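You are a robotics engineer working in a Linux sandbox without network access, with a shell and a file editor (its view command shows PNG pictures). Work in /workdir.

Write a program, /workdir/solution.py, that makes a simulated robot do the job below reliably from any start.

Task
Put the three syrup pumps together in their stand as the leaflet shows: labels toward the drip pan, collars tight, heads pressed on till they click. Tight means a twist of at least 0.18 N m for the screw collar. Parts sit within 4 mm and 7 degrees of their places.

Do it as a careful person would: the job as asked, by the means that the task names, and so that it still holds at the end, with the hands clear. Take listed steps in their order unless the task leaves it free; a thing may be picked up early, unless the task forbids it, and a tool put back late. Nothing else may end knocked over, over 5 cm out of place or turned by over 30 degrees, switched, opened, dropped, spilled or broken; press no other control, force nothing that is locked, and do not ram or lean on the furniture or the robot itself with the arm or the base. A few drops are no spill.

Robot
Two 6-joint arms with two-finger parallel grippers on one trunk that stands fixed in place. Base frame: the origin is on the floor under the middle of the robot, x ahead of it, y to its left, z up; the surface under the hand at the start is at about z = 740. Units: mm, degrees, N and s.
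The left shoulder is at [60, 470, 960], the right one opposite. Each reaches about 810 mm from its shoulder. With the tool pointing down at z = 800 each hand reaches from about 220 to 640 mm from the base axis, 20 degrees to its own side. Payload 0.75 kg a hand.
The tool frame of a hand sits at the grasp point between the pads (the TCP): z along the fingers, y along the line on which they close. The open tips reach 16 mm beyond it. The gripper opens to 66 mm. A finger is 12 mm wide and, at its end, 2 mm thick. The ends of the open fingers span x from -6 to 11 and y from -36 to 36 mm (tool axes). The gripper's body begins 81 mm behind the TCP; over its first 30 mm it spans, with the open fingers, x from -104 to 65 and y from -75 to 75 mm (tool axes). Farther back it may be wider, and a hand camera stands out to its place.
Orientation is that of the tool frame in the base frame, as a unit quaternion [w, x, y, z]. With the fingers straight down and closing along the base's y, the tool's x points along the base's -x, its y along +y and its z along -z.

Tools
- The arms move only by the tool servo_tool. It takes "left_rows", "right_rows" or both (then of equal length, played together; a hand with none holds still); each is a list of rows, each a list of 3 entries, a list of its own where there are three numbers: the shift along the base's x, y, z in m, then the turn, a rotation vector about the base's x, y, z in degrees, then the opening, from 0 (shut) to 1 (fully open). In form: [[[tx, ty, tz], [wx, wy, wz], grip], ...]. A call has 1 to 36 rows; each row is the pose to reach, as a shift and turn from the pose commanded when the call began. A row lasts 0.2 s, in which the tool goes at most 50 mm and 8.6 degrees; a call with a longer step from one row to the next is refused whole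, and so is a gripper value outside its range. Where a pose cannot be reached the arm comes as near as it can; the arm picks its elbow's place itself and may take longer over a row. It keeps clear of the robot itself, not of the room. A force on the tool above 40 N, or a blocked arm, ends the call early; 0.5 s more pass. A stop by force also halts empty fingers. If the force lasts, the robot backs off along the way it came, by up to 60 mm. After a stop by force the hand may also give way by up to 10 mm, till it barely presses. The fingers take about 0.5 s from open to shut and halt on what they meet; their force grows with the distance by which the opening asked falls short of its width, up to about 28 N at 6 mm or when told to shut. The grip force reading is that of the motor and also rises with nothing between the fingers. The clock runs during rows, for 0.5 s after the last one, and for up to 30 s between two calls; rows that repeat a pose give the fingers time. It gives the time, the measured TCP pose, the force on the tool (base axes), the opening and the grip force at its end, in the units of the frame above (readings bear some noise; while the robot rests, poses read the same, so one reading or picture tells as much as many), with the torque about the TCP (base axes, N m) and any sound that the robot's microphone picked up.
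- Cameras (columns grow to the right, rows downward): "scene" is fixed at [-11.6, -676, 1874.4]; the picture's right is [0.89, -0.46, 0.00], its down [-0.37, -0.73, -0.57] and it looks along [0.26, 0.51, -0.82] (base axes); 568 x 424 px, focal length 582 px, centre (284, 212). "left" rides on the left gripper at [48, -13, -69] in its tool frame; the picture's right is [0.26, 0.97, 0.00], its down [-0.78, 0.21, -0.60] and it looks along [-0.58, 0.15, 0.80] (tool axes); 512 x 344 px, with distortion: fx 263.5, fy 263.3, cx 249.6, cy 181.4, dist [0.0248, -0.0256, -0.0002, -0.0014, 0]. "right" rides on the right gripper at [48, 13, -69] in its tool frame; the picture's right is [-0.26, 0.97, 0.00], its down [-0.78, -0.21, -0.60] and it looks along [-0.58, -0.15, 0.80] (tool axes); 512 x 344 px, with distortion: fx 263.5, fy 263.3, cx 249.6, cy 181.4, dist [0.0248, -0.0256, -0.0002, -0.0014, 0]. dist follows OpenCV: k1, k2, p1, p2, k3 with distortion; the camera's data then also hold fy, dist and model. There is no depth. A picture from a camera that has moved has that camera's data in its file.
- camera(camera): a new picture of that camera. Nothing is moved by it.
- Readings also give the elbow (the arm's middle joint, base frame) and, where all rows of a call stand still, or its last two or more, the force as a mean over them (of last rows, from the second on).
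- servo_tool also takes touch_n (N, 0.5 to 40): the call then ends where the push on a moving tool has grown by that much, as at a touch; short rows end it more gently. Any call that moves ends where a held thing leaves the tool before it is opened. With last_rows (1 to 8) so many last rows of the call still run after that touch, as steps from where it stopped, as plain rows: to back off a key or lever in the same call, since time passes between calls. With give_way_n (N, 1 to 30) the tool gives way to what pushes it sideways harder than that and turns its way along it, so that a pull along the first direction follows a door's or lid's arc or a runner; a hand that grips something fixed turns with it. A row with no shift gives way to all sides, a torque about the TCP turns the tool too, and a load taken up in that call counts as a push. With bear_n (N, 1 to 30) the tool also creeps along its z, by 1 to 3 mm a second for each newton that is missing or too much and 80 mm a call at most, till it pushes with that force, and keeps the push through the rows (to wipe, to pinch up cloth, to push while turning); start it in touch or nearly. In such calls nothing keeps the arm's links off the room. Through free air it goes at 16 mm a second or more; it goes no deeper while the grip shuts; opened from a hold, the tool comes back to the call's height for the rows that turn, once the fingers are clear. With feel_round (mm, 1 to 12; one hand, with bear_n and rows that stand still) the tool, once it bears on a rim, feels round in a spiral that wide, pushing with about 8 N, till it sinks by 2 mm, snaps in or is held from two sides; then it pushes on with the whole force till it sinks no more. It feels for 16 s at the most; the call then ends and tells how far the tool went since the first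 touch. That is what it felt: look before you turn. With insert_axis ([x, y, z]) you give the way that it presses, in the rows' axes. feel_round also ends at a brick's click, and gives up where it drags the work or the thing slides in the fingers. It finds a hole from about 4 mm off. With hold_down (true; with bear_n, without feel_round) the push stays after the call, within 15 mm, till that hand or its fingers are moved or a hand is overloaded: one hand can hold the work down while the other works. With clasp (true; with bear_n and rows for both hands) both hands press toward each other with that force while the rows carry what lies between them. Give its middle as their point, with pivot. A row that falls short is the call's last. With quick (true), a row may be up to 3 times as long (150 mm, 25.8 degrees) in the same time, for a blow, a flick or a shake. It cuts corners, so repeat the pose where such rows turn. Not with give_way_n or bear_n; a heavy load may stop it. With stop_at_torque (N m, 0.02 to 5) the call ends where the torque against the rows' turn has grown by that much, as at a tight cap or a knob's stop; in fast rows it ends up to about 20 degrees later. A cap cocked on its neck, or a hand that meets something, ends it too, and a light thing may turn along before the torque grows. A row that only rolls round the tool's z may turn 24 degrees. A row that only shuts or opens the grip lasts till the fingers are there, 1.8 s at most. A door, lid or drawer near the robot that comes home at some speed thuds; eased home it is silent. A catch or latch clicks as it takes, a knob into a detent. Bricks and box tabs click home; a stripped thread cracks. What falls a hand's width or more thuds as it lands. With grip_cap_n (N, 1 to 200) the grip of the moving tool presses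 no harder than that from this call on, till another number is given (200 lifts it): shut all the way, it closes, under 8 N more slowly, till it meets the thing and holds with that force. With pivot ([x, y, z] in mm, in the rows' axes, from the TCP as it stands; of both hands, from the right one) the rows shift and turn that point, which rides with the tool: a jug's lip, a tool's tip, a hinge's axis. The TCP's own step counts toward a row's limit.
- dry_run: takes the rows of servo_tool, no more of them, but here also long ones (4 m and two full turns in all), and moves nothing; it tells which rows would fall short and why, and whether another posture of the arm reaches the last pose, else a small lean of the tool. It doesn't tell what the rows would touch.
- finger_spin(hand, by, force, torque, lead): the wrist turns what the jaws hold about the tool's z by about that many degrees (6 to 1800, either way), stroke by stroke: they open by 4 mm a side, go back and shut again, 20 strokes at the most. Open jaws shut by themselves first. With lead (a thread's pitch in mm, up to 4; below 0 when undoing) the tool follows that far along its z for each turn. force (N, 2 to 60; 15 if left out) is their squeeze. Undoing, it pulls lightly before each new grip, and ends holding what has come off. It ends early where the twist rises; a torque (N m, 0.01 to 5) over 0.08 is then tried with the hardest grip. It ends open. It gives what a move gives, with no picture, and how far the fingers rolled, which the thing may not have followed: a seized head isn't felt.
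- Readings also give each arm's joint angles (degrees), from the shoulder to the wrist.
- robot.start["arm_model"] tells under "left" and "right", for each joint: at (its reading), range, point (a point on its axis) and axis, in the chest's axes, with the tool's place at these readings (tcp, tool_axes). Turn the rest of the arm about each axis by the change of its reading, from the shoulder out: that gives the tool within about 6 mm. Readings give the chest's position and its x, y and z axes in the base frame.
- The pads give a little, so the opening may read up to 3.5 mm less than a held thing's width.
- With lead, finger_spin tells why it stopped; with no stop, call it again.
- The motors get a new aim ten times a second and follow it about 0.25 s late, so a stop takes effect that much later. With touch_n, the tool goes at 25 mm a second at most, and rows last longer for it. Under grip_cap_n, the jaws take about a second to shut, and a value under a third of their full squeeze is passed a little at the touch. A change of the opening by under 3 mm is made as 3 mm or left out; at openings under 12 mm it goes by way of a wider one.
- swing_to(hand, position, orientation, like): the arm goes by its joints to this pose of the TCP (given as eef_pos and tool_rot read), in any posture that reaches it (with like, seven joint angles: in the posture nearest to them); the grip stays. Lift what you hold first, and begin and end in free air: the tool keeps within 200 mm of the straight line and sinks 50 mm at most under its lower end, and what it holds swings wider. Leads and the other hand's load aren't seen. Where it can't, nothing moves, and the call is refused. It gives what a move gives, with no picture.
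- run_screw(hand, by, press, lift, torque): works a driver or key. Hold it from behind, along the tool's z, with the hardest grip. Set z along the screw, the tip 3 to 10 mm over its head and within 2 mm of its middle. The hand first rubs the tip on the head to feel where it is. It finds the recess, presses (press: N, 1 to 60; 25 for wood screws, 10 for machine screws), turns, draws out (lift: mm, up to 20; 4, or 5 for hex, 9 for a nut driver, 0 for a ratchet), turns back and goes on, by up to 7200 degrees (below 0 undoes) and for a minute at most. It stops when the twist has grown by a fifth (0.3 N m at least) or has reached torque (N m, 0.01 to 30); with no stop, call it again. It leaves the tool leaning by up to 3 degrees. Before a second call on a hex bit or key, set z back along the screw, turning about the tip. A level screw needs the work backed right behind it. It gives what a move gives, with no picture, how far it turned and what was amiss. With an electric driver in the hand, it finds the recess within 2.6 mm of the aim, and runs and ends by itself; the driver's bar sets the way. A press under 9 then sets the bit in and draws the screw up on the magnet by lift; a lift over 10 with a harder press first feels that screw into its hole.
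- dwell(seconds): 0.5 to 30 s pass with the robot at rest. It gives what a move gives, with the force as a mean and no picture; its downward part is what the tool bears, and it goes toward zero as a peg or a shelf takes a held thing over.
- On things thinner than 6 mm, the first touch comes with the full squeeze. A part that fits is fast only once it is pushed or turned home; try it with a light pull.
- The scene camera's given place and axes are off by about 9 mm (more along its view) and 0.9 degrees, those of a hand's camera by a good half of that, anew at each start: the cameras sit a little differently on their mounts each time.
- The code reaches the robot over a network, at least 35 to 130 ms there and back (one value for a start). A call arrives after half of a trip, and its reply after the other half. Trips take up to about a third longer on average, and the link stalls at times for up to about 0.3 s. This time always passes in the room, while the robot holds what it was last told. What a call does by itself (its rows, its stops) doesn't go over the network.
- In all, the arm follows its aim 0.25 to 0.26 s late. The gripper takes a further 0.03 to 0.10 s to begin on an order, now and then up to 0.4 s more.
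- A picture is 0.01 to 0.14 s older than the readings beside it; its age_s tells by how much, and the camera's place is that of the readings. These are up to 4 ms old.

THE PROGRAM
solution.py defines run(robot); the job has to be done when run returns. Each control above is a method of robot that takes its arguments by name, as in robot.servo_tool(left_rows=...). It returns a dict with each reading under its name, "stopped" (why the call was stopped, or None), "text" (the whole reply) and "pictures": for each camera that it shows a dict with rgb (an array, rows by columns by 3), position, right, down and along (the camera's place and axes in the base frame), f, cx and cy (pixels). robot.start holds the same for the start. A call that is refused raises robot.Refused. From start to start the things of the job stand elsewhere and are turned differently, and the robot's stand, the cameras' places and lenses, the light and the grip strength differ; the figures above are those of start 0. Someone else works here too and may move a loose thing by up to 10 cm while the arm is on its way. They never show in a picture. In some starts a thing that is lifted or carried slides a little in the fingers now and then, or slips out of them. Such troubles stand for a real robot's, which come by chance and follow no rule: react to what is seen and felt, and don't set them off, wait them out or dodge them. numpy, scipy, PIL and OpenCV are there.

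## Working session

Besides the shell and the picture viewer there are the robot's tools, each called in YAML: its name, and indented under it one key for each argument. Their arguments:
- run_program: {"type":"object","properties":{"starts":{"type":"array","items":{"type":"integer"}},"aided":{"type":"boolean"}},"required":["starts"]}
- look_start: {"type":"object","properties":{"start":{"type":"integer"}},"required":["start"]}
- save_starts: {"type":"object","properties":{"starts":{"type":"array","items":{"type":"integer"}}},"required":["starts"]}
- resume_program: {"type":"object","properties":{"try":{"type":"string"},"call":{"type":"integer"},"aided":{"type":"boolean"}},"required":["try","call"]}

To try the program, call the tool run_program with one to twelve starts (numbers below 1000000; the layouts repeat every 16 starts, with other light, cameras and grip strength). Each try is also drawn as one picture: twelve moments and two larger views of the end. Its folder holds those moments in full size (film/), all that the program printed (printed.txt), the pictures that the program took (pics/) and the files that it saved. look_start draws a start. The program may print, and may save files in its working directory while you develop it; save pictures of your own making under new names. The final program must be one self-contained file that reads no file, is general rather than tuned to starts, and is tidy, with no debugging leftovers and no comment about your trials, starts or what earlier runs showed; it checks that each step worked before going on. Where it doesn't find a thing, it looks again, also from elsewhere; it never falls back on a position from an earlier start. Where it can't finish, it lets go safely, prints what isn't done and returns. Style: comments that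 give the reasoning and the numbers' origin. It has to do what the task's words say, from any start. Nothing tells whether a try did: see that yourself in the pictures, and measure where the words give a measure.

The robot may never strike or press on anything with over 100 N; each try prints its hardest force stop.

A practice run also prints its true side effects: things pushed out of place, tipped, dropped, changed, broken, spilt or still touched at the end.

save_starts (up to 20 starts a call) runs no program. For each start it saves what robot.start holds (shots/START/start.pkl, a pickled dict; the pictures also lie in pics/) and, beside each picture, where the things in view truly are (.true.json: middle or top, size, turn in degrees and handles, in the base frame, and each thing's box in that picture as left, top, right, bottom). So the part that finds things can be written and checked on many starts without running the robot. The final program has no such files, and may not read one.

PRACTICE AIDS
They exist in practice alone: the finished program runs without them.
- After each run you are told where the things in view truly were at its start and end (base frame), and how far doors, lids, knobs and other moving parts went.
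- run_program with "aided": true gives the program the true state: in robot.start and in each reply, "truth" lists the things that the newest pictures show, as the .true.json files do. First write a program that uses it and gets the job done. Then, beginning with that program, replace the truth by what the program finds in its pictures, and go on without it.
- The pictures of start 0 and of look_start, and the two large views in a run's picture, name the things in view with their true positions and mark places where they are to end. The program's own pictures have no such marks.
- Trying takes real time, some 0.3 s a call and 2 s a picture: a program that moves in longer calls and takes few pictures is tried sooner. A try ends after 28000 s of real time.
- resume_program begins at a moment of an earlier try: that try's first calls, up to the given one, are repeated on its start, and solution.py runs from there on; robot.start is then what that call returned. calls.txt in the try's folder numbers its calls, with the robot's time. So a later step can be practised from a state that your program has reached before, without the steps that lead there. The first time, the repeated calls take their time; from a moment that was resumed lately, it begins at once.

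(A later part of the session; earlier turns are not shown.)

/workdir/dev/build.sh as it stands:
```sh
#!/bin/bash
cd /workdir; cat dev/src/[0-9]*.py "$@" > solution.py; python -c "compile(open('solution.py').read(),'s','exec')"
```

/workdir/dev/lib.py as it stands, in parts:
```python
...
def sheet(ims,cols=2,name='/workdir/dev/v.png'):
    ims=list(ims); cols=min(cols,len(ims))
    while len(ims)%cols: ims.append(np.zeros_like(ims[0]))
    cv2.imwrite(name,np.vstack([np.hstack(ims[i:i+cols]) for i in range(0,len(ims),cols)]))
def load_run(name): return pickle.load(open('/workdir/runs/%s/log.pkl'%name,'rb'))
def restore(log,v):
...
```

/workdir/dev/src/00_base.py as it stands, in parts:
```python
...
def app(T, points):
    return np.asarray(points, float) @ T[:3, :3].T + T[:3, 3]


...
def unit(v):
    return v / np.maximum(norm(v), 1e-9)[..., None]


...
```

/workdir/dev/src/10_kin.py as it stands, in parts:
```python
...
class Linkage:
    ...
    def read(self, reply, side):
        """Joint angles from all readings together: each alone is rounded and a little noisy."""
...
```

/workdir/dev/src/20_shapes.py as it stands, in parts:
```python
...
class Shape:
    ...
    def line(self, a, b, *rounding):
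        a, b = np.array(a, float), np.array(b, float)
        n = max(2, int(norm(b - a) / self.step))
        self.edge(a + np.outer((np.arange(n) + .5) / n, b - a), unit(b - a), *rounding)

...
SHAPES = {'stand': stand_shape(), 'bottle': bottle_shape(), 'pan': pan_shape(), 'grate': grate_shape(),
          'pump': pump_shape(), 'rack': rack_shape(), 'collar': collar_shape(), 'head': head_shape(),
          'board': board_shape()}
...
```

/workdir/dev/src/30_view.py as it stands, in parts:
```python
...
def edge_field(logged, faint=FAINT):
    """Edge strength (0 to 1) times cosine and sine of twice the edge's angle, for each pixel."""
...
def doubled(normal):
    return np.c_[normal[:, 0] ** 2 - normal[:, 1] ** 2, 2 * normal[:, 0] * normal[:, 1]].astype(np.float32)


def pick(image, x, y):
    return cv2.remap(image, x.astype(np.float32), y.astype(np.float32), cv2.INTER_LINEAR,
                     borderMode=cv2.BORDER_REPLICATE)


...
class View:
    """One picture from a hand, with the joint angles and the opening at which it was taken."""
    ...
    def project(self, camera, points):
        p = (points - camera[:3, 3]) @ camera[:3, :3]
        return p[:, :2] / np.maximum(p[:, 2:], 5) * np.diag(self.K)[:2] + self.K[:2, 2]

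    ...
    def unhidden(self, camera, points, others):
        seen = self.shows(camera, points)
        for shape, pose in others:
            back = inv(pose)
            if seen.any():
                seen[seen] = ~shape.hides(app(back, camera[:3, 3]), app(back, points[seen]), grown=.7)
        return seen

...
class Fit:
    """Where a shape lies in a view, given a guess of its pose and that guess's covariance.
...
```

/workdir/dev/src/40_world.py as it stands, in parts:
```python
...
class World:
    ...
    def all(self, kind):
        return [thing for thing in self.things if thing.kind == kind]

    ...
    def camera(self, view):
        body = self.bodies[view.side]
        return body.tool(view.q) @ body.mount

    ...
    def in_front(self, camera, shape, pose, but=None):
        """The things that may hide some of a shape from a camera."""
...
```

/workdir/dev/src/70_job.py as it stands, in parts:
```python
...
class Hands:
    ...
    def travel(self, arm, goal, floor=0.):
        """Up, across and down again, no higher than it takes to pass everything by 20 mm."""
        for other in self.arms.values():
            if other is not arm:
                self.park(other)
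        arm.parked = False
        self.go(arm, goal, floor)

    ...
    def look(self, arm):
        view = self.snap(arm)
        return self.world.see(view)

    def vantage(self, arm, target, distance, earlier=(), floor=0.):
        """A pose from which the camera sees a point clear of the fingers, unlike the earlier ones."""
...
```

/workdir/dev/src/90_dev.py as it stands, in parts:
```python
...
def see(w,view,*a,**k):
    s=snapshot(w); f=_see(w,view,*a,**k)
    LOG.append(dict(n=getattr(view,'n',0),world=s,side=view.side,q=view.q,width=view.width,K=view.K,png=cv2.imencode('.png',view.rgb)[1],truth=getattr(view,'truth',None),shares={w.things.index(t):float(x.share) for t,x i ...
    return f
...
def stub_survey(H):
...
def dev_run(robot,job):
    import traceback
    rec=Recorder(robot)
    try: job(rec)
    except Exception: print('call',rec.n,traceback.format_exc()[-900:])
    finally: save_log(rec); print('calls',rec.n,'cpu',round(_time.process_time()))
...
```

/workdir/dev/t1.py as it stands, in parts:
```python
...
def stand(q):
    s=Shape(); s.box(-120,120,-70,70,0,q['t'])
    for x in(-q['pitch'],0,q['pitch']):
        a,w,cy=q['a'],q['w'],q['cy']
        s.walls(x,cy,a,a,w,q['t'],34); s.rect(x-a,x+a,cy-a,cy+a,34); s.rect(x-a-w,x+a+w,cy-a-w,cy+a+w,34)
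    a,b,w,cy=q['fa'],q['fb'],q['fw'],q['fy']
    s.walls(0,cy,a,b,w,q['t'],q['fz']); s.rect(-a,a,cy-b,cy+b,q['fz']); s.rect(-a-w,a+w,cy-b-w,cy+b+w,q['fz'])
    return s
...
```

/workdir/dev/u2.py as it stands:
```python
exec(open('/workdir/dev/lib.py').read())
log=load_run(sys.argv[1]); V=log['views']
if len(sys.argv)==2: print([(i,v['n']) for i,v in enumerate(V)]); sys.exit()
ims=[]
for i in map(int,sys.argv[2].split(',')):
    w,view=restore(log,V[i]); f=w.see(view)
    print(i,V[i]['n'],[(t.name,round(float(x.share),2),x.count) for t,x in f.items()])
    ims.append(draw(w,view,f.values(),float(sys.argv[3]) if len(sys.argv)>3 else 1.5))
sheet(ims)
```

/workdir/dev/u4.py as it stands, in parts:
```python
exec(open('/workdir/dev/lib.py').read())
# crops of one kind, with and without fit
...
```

resume_program:
  try: "016_start7"
  call: 109
  aided: true

```text
start 7: the program ran to its end; ended at 433 s after 126 calls; force stops 0; side effects: none; picture: runs/017_start7/film.png
truly, at the start (base frame, mm): pump stand middle [433.0, -8.0, 767.0], turned 135.0 degrees; honey bottle middle [297.0, 410.0, 795.0], turned -89.0 degrees; pump middle [528.0, -196.0, 812.0], turned -89.0 degrees; mustard bottle middle [338.0, 277.0, 795.0], turned -150.0 degrees; pump middle [529.0, -246.0, 812.0], turned -89.0 degrees; molasses bottle middle [366.0, 365.0, 795.0], turned 101.0 degrees; pump middle [529.0, -296.0, 812.0], turned -89.0 degrees; drip pan middle [433.0, 288.0, 760.0], turned -89.0 degrees; drip grate middle [560.0, 297.0, 764.0], turned -96.0 degrees; screw collar middle [413.0, -185.0, 759.0], turned -155.0 degrees; pump head middle [338.0, -173.0, 761.0], turned -89.0 degrees; screw collar middle [379.0, -272.0, 759.0], turned -90.0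 degrees; pump head middle [328.0, -226.0, 761.0], turned 93.0 degrees; screw collar middle [434.0, -350.0, 759.0], turned -134.0 degrees; pump head middle [508.0, -381.0, 761.0], turned -58.0 degrees; pump drainer middle [529.0, -246.0, 792.0], turned -89.0 degrees
truly, at the end (base frame, mm): pump stand middle [433.0, -8.0, 767.0], turned 135.0 degrees; honey bottle middle [467.0, -85.0, 803.0], turned 135.0 degrees; pump middle [358.0, 27.0, 826.0], turned -47.0 degrees; mustard bottle middle [411.0, -29.0, 803.0], turned 135.0 degrees; pump middle [411.0, -30.0, 826.0], turned -76.0 degrees; molasses bottle middle [357.0, 26.0, 803.0], turned 135.0 degrees; pump middle [467.0, -86.0, 826.0], turned -41.0 degrees; drip pan middle [457.0, 16.0, 771.0], turned -46.0 degrees; drip grate middle [458.0, 16.0, 779.0], turned -46.0 degrees; screw collar middle [413.0, -185.0, 759.0], turned -155.0 degrees; pump head middle [338.0, -173.0, 761.0], turned -89.0 degrees; screw collar middle [379.0, -272.0, 759.0], turned -90.0 degrees; pump head middle [328.0, -226.0, 761.0], turned 93.0 degrees; screw collar middle [434.0, -350.0, 759.0], turned -134.0 degrees; pump head middle [508.0, -381.0, 761.0], turned -58.0 degrees; maple work board middle [436.0, 18.0, 745.0], turned -89.0 degrees
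]
  inhand [-1.03 -0.38 -0.07  0.39  1.08 -0.87] 0.8843927
  try (0, 0) True [0.4 0.4 0.8] [-1.2  0.1 -1.5  0.3  0.3  0. ] h 14.6 [1.2, -0.5, 2.1]
  down 5 5.6 [-0.9  0.5 -0.6  0.3  0.4  0.3] [-1.6, 0.8, 2.5] []
  down 0 3.1 [-1.4  0.5 -3.   0.2  0.5  0.3] [-5.1, 7.1, 2.8] []
  down -3 2.6 [-2.4  1.8 -5.5  0.6  0.6  0.2] [-5.0, 6.5, 4.3] []
  left [ 1.84 -1.05  3.42 -2.63 -4.28 -1.37] 0.9046769
[{'name': 'drip grate', 'centre': [458.0, 16.0, 779.0], 'size': [180.0, 40.0, 28.0], 'yaw': -46.0, 'tilt': 7, 'foot_top_z': [763.0, 796.0]}]
# 157 pump plan 2.68 right 51 6 20.0
  width 12.2 13.4 [ 0.3 -0.7 -0.4 -0.2 -0.1 -0.1]
  inhand [-0.84  0.21  0.36 -0.07 -0.31  0.05] 0.7419962
  try (0, 0) True [0.4 0.1 0.6] [ 1.2  0.2 -0.3 -0.2 -0.1  0.1] h 64.3 [-0.6, -1.8, 1.1]
  down 30 30.1 [ 0.   1.2 -0.1 -0.1  0.2 -0. ] [0.7, 1.5, 1.1] []
  down 20 17.8 [ 1.   2.1  2.1  0.4 -0.2 -0. ] [-3.8, -5.9, 0.7] []
  down 10 10.5 [ 1.2  0.5 -0.5  0.  -0.2 -0.1] [1.1, 1.1, 2.6] []
  down 0 3.0 [ 0.7 -0.6 -3.  -0.4  0.1 -0.2] [-0.4, -0.4, 6.1] []
  down -3 3.0 [ 0.2 -1.3 -5.9 -0.8  0.3 -0.1] [-0.9, -1.7, 5.8] []
  left [   2.7    -1.7    18.27    2.35   -3.1  -179.77] 0.81864125
checkpoint 184
# 184 pump plan 2.01 right 57 5 10.0
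  width 12.2 13.4 [ 0.1 -0.1 -0.2  0.2  0.1 -0. ]
  inhand [ 0.57 -0.4   0.35 -0.31  0.79  0.1 ] 0.63693416
  try (0, 0) True [ 1.   0.6 -0.4] [-0.8  0.4 -0.3  0.1 -0.1  0.1] h 64.3 [-0.2, -0.2, 2.6]
  down 30 30.0 [ 0.   0.   0.  -0.1  0.  -0.2] [0.2, -0.3, 2.2] []
  down 20 18.4 [ 1.   0.4  1.6  0.3 -0.1 -0.2] [0.7, 1.7, 3.2] []
  down 10 9.2 [-0.1 -0.3  0.8  0.1  0.3 -0.4] [2.1, 1.3, 3.1] []
  down 0 -1.0 [ 1.1  0.8  1.   0.2 -0.  -0.3] [-1.9, -2.1, 1.4] []
  down -3 -0.9 [ 1.  -0.4 -2.1 -0.2 -0.  -0.2] [-2.6, -3.3, 2.3] []
  left [ -0.03   0.15  15.64  -0.11   1.17 150.22] 0.8960957
checkpoint 210
# 210 pump plan 2.09 right 43 6 10.0
  width 12.2 13.4 [ 0.6 -0.9  0.4 -0.1 -0.  -0. ]
  inhand [-0.56  0.42  0.45 -0.3   0.78  0.09] 0.6509496
  try (0, 0) True [ 0.9 -1.2 -0.7] [ 1.6 -0.1 -0.7 -0.2 -0.2  0.1] h 64.7 [-0.5, 0.6, 1.0]
  down 30 30.0 [-0.4  1.4  0.   0.1  0.  -0.1] [1.5, 2.1, 2.3] []
  down 20 21.5 [ 1.6 -0.2 -1.5  0.1  0.1 -0.3] [-1.3, -2.5, 1.2] []
  down 10 10.4 [ 0.8 -0.3 -0.4 -0.4  0.   0. ] [1.4, 1.5, 1.3] []
  down 0 2.2 [ 0.7  0.6 -2.2 -0.1  0.1 -0.1] [-1.3, -0.4, 1.3] []
  down -3 -1.2 [-0.3 -0.1 -1.8 -0.2  0.2  0.1] [-0.7, 0.0, 0.1] []
  left [  -1.44   -0.81   14.72   -1.15   -1.11 -179.95] 0.9482003
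checkpoint 235
calls 235 cpu 6
```

```bash
cd /workdir; head -12 runs/017_start7/printed.txt; python dev/u2.py 017_start7; python dev/u2.py 017_start7 5,6,10,11,16,17 1.5 | cut -c1-200
```

```text
# 109 pan plan 3.73 left 43 1 10.0
  width 2.2 1.5 [-0.4  0.1 -0.7  0.   0.2  0. ]
  inhand [ 0.06  0.31  0.37  0.84  0.58 -0.  ] 0.9129826
  try (0, 0) True [-0.6  1.  -0.1] [-0.8  0.7 -1.5  0.2  0.3 -0.1] h 7.5 [-6.9, 7.6, 1.5]
  down 1 6.3 [-1.8  1.7 -5.4  0.4  0.5 -0.1] [3.7, -1.5, 8.7] []
  down -3 5.8 [-1.9  1.9 -8.8  0.5  0.4 -0.2] [2.0, 0.0, 11.7] []
  left [  -2.36  -34.12   12.11    4.39    3.96 -179.55] 0.9166664
[{'name': 'drip pan', 'centre': [457.0, 16.0, 771.0], 'size': [190.0, 48.0, 20.0], 'yaw': -46.0, 'tilt': 7, 'foot_top_z': [758.0, 784.0]}]
# 134 grate plan 2.24 left 2 0 20.0
  width 10.9 10 [ 0.4 -0.2 -0.2 -0.1 -0.2 -0.1]
  inhand [-1.03 -0.38 -0.07  0.39  1.08 -0.87] 0.8843927
  try (0, 0) True [0.4 0.4 0.8] [-1.2  0.1 -1.5  0.3  0.3  0. ] h 14.6 [1.2, -0.5, 2.1]
[(0, 111), (1, 113), (2, 119), (3, 121), (4, 124), (5, 134), (6, 136), (7, 138), (8, 143), (9, 145), (10, 148), (11, 157), (12, 160), (13, 162), (14, 168), (15, 170), (16, 173), (17, 184), (18, 186), (19, 188), (20, 194), (21, 196), (22, 199), (23, 210), (24, 212), (25, 214), (26, 219), (27, 221), (28, 224), (29, 235)]
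5 134 [('stand', 0.95, 62), ('rack', 0.83, 40), ('pan', 0.92, 62), ('board', 0.97, 35)]
6 136 [('stand', 0.59, 217), ('rack', 0.85, 180), ('pan', 0.72, 94), ('grate', 0.94, 151), ('pump', 0.7, 56), ('pump', 0.36, 32), ('pump', 0.71, 20), ('honey', 0.7, 116), ('mustard', 0.77, 98), ('boar
10 148 [('stand', 0.97, 39), ('pan', 0.93, 16), ('grate', 0.83, 84), ('mustard', 0.83, 21)]
11 157 [('stand', 0.93, 92), ('rack', 0.83, 42), ('pan', 0.9, 67), ('grate', 0.9, 159), ('honey', 0.88, 33), ('mustard', 0.89, 39), ('board', 0.98, 30)]
16 173 [('stand', 0.91, 33), ('pan', 0.76, 72), ('grate', 0.65, 141), ('pump', 0.7, 152), ('honey', 0.81, 17), ('mustard', 0.85, 66), ('molasses', 0.69, 35), ('board', 0.97, 48)]
17 184 [('stand', 0.91, 44), ('pan', 0.52, 65), ('grate', 0.68, 114), ('pump', 0.82, 121), ('mustard', 0.9, 92), ('molasses', 0.66, 39), ('board', 0.96, 69)]
```

View /workdir/dev/v.png

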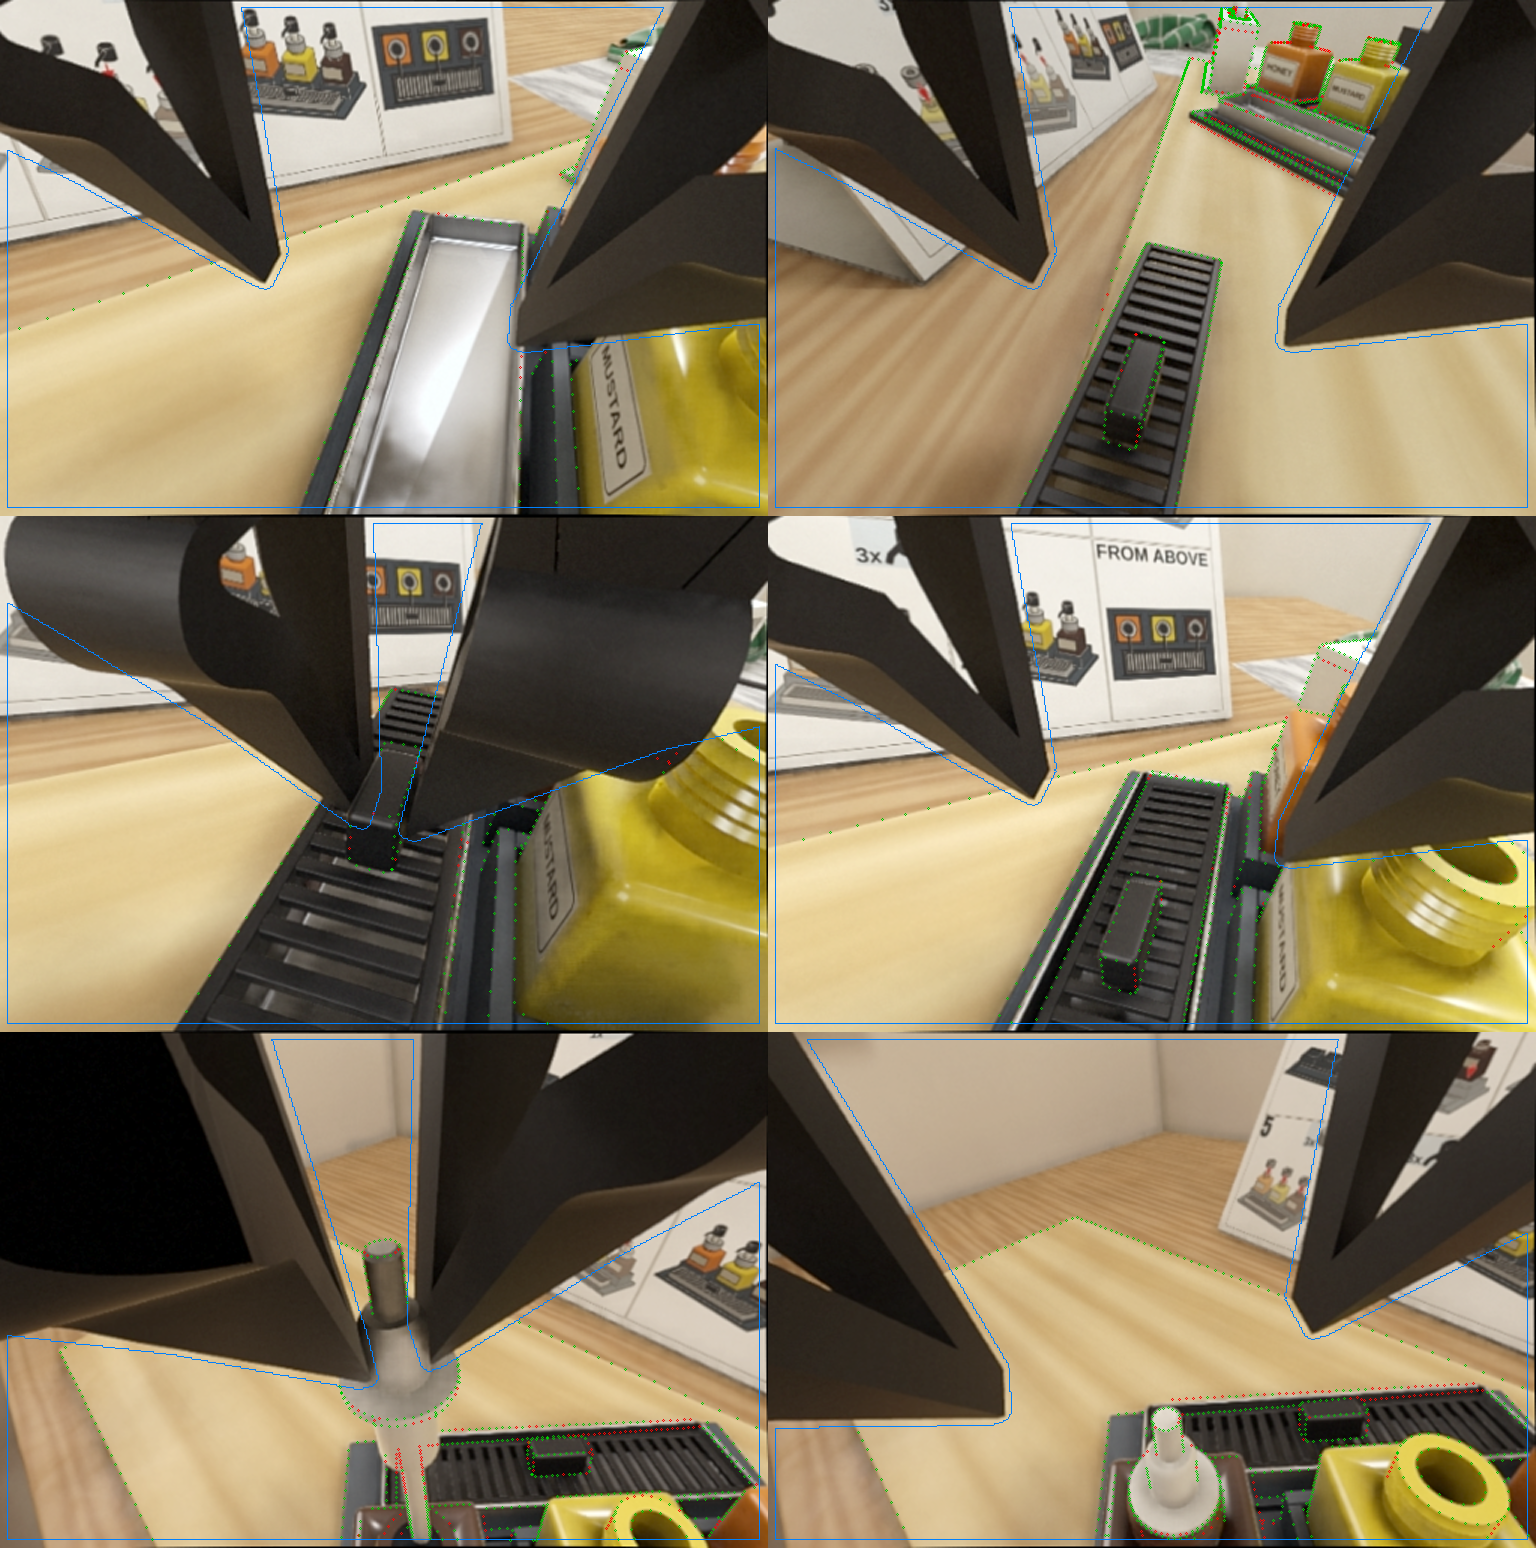

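```bash
cd /workdir; cat > dev/x3.py <<'E'
def job(robot):
    H=Hands(robot); w=H.world; stub_survey(H); stand=w.all('stand')[0]
    def views(side,at,dists):
        arm=H.arms[side]; S=[]
        for d in dists:
            pose,s=H.vantage(arm,at,d,S)
            if pose is None: continue
            S.append(s); H.travel(arm,pose); H.look(arm)
    views('right',app(stand.pose,(-60,-15,15)),(150,160,170,180,150,170))
    views('right',app(stand.pose,(0,-15,15)),(200,220,200))
    for t in w.all('head')[:2]+w.all('collar')[:2]: views('right',app(t.pose,(0,-8,10)),(125,130,140,130))
    views('right',app(w.all('pump')[1].pose,(0,0,80)),(140,150,160,170))
    views('left',app(stand.pose,(60,-15,15)),(150,160,170,180,150,170))
    views('left',app(stand.pose,(0,-15,15)),(200,220,200))
    for t in w.all('pan')+w.all('grate'): views('left',app(t.pose,(0,0,10)),(170,180,190,200,170,150))
    for t in w.all('bottle'): views('left',app(t.pose,(0,0,55)),(160,170,180,190))
def run(robot): dev_run(robot,job)
E
dev/build.sh dev/x3.py
```

```text
(no output)
```

run_program:
  starts: [7]
  aided: true

```text
start 7: the program ran to its end; ended at 426 s after 159 calls; force stops 0; side effects: none; picture: runs/018_start7/film.png
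truly, at the start (base frame, mm): pump stand middle [433.0, -8.0, 767.0], turned 135.0 degrees; honey bottle middle [297.0, 410.0, 795.0], turned -89.0 degrees; pump middle [528.0, -196.0, 812.0], turned -89.0 degrees; mustard bottle middle [338.0, 277.0, 795.0], turned -150.0 degrees; pump middle [529.0, -246.0, 812.0], turned -89.0 degrees; molasses bottle middle [366.0, 365.0, 795.0], turned 101.0 degrees; pump middle [529.0, -296.0, 812.0], turned -89.0 degrees; drip pan middle [433.0, 288.0, 760.0], turned -89.0 degrees; drip grate middle [560.0, 297.0, 764.0], turned -96.0 degrees; screw collar middle [413.0, -185.0, 759.0], turned -155.0 degrees; pump head middle [338.0, -173.0, 761.0], turned -89.0 degrees; screw collar middle [379.0, -272.0, 759.0], turned -90.0 degrees; pump head middle [328.0, -226.0, 761.0], turned 93.0 degrees; screw collar middle [434.0, -350.0, 759.0], turned -134.0 degrees; pump head middle [508.0, -381.0, 761.0], turned -58.0 degrees; pump drainer middle [529.0, -246.0, 792.0], turned -89.0 degrees
truly, at the end (base frame, mm): pump stand middle [433.0, -8.0, 767.0], turned 135.0 degrees; honey bottle middle [297.0, 410.0, 795.0], turned -89.0 degrees; pump middle [528.0, -196.0, 812.0], turned -89.0 degrees; mustard bottle middle [338.0, 277.0, 795.0], turned -150.0 degrees; pump middle [529.0, -246.0, 812.0], turned -89.0 degrees; molasses bottle middle [366.0, 365.0, 795.0], turned 101.0 degrees; pump middle [529.0, -296.0, 812.0], turned -89.0 degrees; drip pan middle [433.0, 288.0, 760.0], turned -89.0 degrees; drip grate middle [560.0, 297.0, 764.0], turned -96.0 degrees; screw collar middle [413.0, -185.0, 759.0], turned -155.0 degrees; pump head middle [338.0, -173.0, 761.0], turned -89.0 degrees; screw collar middle [379.0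, -272.0, 759.0], turned -90.0 degrees; pump head middle [328.0, -226.0, 761.0], turned 93.0 degrees; screw collar middle [434.0, -350.0, 759.0], turned -134.0 degrees; pump head middle [508.0, -381.0, 761.0], turned -58.0 degrees; maple work board middle [436.0, 18.0, 745.0], turned -89.0 degrees
[ 0.55 -0.54  0.67 -1.94  0.57 -0.1   5.39  1.89 -0.56 -0.37  2.15 -7.73  0.39  0.05 -0.09]
[ 0.51  0.16  0.31 -1.9  -1.8   1.39 -4.63  2.02  1.95 -0.75  2.75 10.53 -0.   -0.04  0.88]
calls 159 cpu 13
```

```bash
cd /workdir; cat > dev/u5.py <<'E'
exec(open('/workdir/dev/lib.py').read())
# cache: views with fits
log=load_run('018_start7'); D=[]
for i,v in enumerate(log['views']):
    w,view=restore(log,v); f=w.see(view); cam=w.camera(view); view.field=None
    D.append((view,cam,[(t.kind,t.name,t.pose.copy(),float(x.share),x.count,float(x.scale.mean()),w.in_front(cam,t.shape,t.pose,t)) for t,x in f.items()]))
out=[]
for view,cam,L in D: out.append((dict(rgb=view.rgb,K=view.K,free=view.free),cam,[l[:6]+([([k for k,s in SHAPES.items() if s is o[0]][0],o[1]) for o in l[6]],) for l in L]))
pickle.dump(out,open('/workdir/dev/close.pkl','wb'))
# tomography of the stand
def section(points_of,A,B,along):
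    acc=np.zeros((len(B),len(A))); n=0
    for view,cam,L in D:
        for k,_,T,sh,c,sc,oth in L:
            if k!='stand' or sh<.6 or sc<1.1: continue
            F=edge_field(view.logged,.05); a,b=np.meshgrid(A,B); tot=0;cnt=0
            for s in along:
                P=app(T,points_of(s,a.ravel(),b.ravel())); P2=app(T,points_of(s+.3,a.ravel(),b.ravel()))
                u=view.project(cam,P); nrm=unit(view.project(cam,P2)-u)[:,::-1]*[1,-1]; ok=view.unhidden(cam,P,oth)
                val=(pick(F,u[:,0].reshape(a.shape),u[:,1].reshape(a.shape)).reshape(-1,2)*doubled(nrm)).sum(1)
                tot=tot+val*ok; cnt=cnt+ok
            acc+=(tot/np.maximum(cnt,3)).reshape(a.shape); n+=1
    im=cv2.applyColorMap(np.uint8(np.clip(acc/acc.max(),0,1)**1.5*255),cv2.COLORMAP_INFERNO)[::-1]; im=cv2.resize(im,None,fx=2.5,fy=2.5,interpolation=cv2.INTER_CUBIC)
    for x in range(int(A[0]),int(A[-1]),5): cv2.line(im,(int((x-A[0])*10),0),(int((x-A[0])*10),999),(90,90,90),1); cv2.putText(im,str(x),(int((x-A[0])*10)+2,12),0,.4,(255,255,255))
    for z in range(0,int(B[-1]),5): cv2.line(im,(0,int((B[-1]-z)*10)),(2000,int((B[-1]-z)*10)),(90,90,90),1); cv2.putText(im,str(z),(2,int((B[-1]-z)*10)),0,.4,(255,255,255))
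    return im
B=np.arange(-3,38,.25)
a=section(lambda s,y,z:np.c_[np.full(len(y),s),y,z],np.arange(-75,75,.25),B,[-90,-78,-66,-12,0,12,66,78,90])
b=section(lambda s,x,z:np.c_[x*np.sign(s),np.full(len(x),-abs(s)),z],np.arange(-20,130,.25),B,[-45,-30,-20,20,30,45])
c=section(lambda s,x,z:np.c_[x*np.sign(s),np.full(len(x),abs(s)),z],np.arange(-20,130,.25),B,[-45,-30,-15,15,30,45])
sheet([a,b,c],1)
E
time python dev/u5.py
```

```text
real	1m33.552s
user	2m54.964s
sys	0m3.469s
```

View /workdir/dev/v.png

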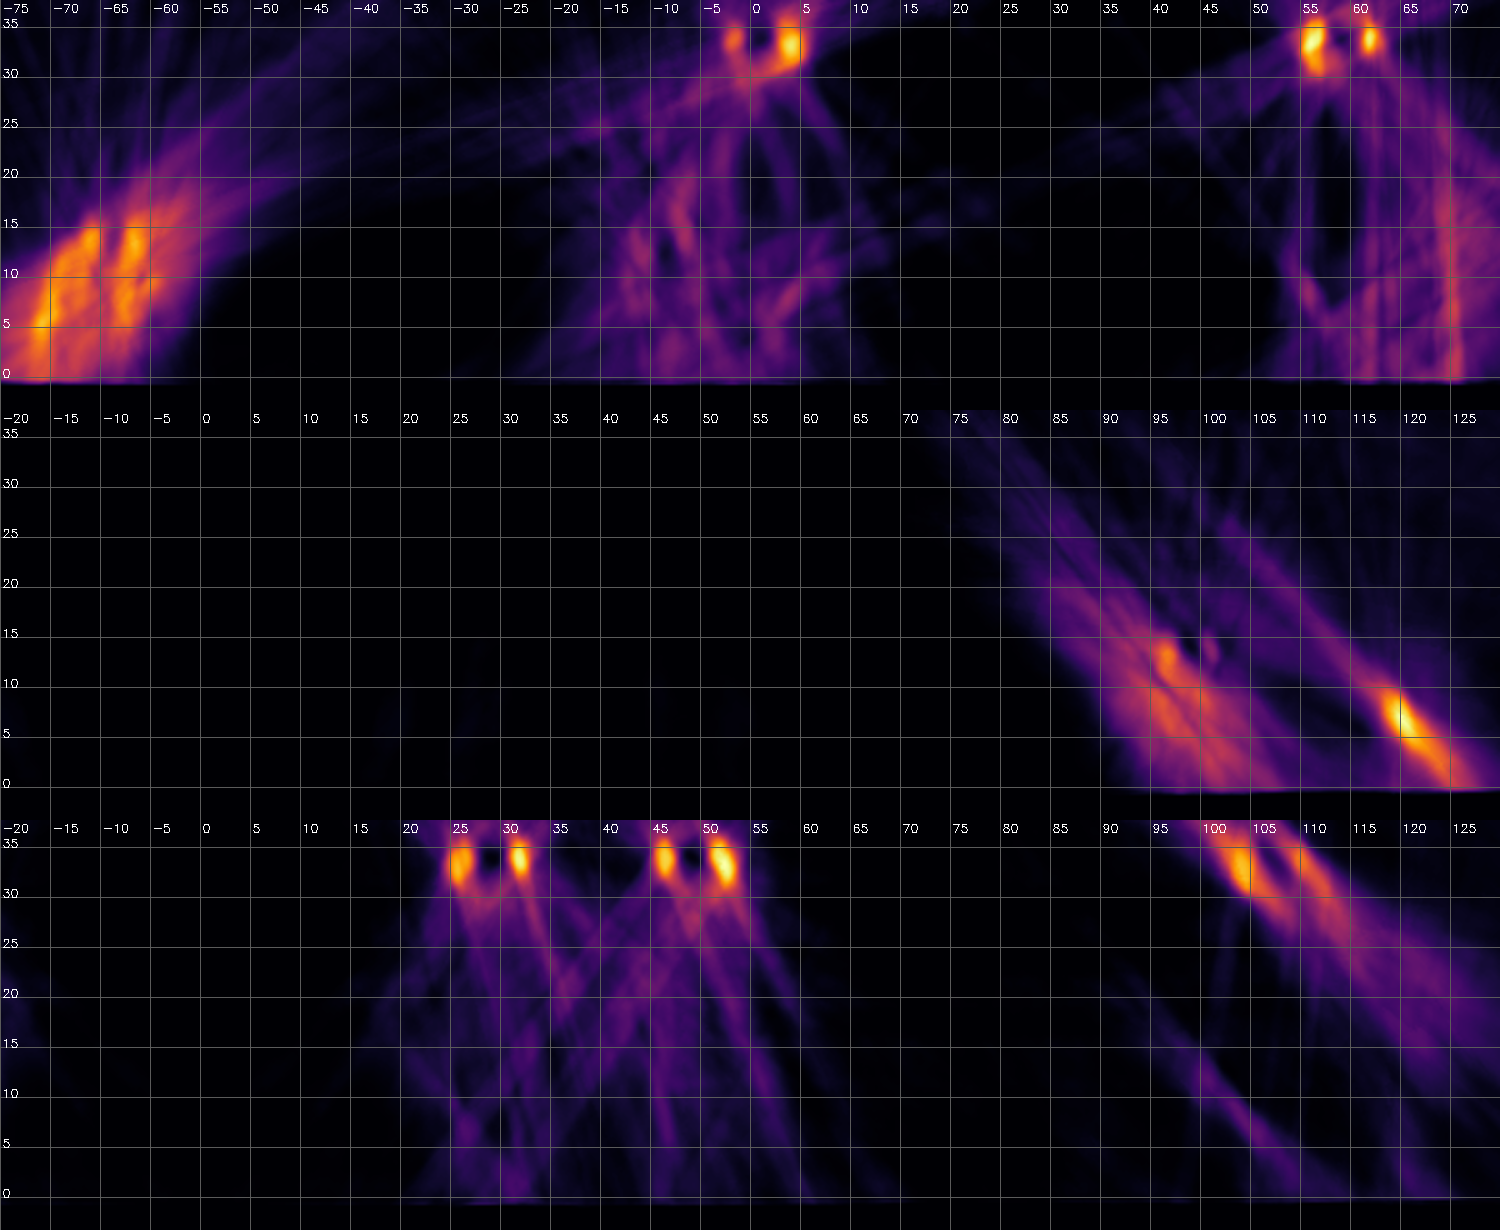

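```bash
cd /workdir; cat > dev/u6.py <<'E'
exec(open('/workdir/dev/lib.py').read())
def mkview(d):
    K=d['K']; v=View(dict(rgb=d['rgb'],f=K[0,0],fy=K[1,1],cx=K[0,2],cy=K[1,2]),'x',None,66); v.free=d['free']; return v
def crop(view,x,S,dots=True,asp=1):
    lo,hi=x.u.min(0)-6,x.u.max(0)+6; m=(lo+hi)/2; r=max((hi-lo)[0],(hi-lo)[1]*asp)/2; sc=S/2/r; Hh=int(S/asp)
    M=np.array([[-sc,0,S/2+sc*m[0]],[0,-sc,Hh/2+sc*m[1]]])
    im=cv2.warpAffine((255*(view.rgb[:,:,::-1]/255.)**.8).astype(np.uint8),M,(S,Hh),flags=cv2.INTER_CUBIC)
    if dots:
        for u,h in zip(x.u,x.hit): cv2.circle(im,tuple(np.round(M@[*u,1]).astype(int).tolist()),1,(0,200,0) if h>.4 else (0,0,255),-1)
    return im
D=pickle.load(open('/workdir/dev/close.pkl','rb'))
def best(kind,n):
    c=[(l[5]*l[4]**.5,i,l) for i,(d,cam,L) in enumerate(D) for l in L if l[0]==kind and l[3]>.5]
    return [(i,l) for _,i,l in sorted(c,key=lambda a:-a[0])[:n]]
if __name__=='__main__' and len(sys.argv)>1:
    ims=[]
    for kind in sys.argv[1].split(','):
        for i,l in best(kind,int(sys.argv[2])):
            v=mkview(D[i][0]); x=Fit(v,D[i][1],SHAPES[kind],l[2],np.diag([.5,.5,.5,.3,.3,1])**2,[(SHAPES[k],T) for k,T in l[6]]); ims.append(crop(v,x,int(sys.argv[3])))
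    sheet(ims,1560//int(sys.argv[3]))
E
python dev/u6.py head,collar,pump,grate 4 390
```

```text
(no output)
```

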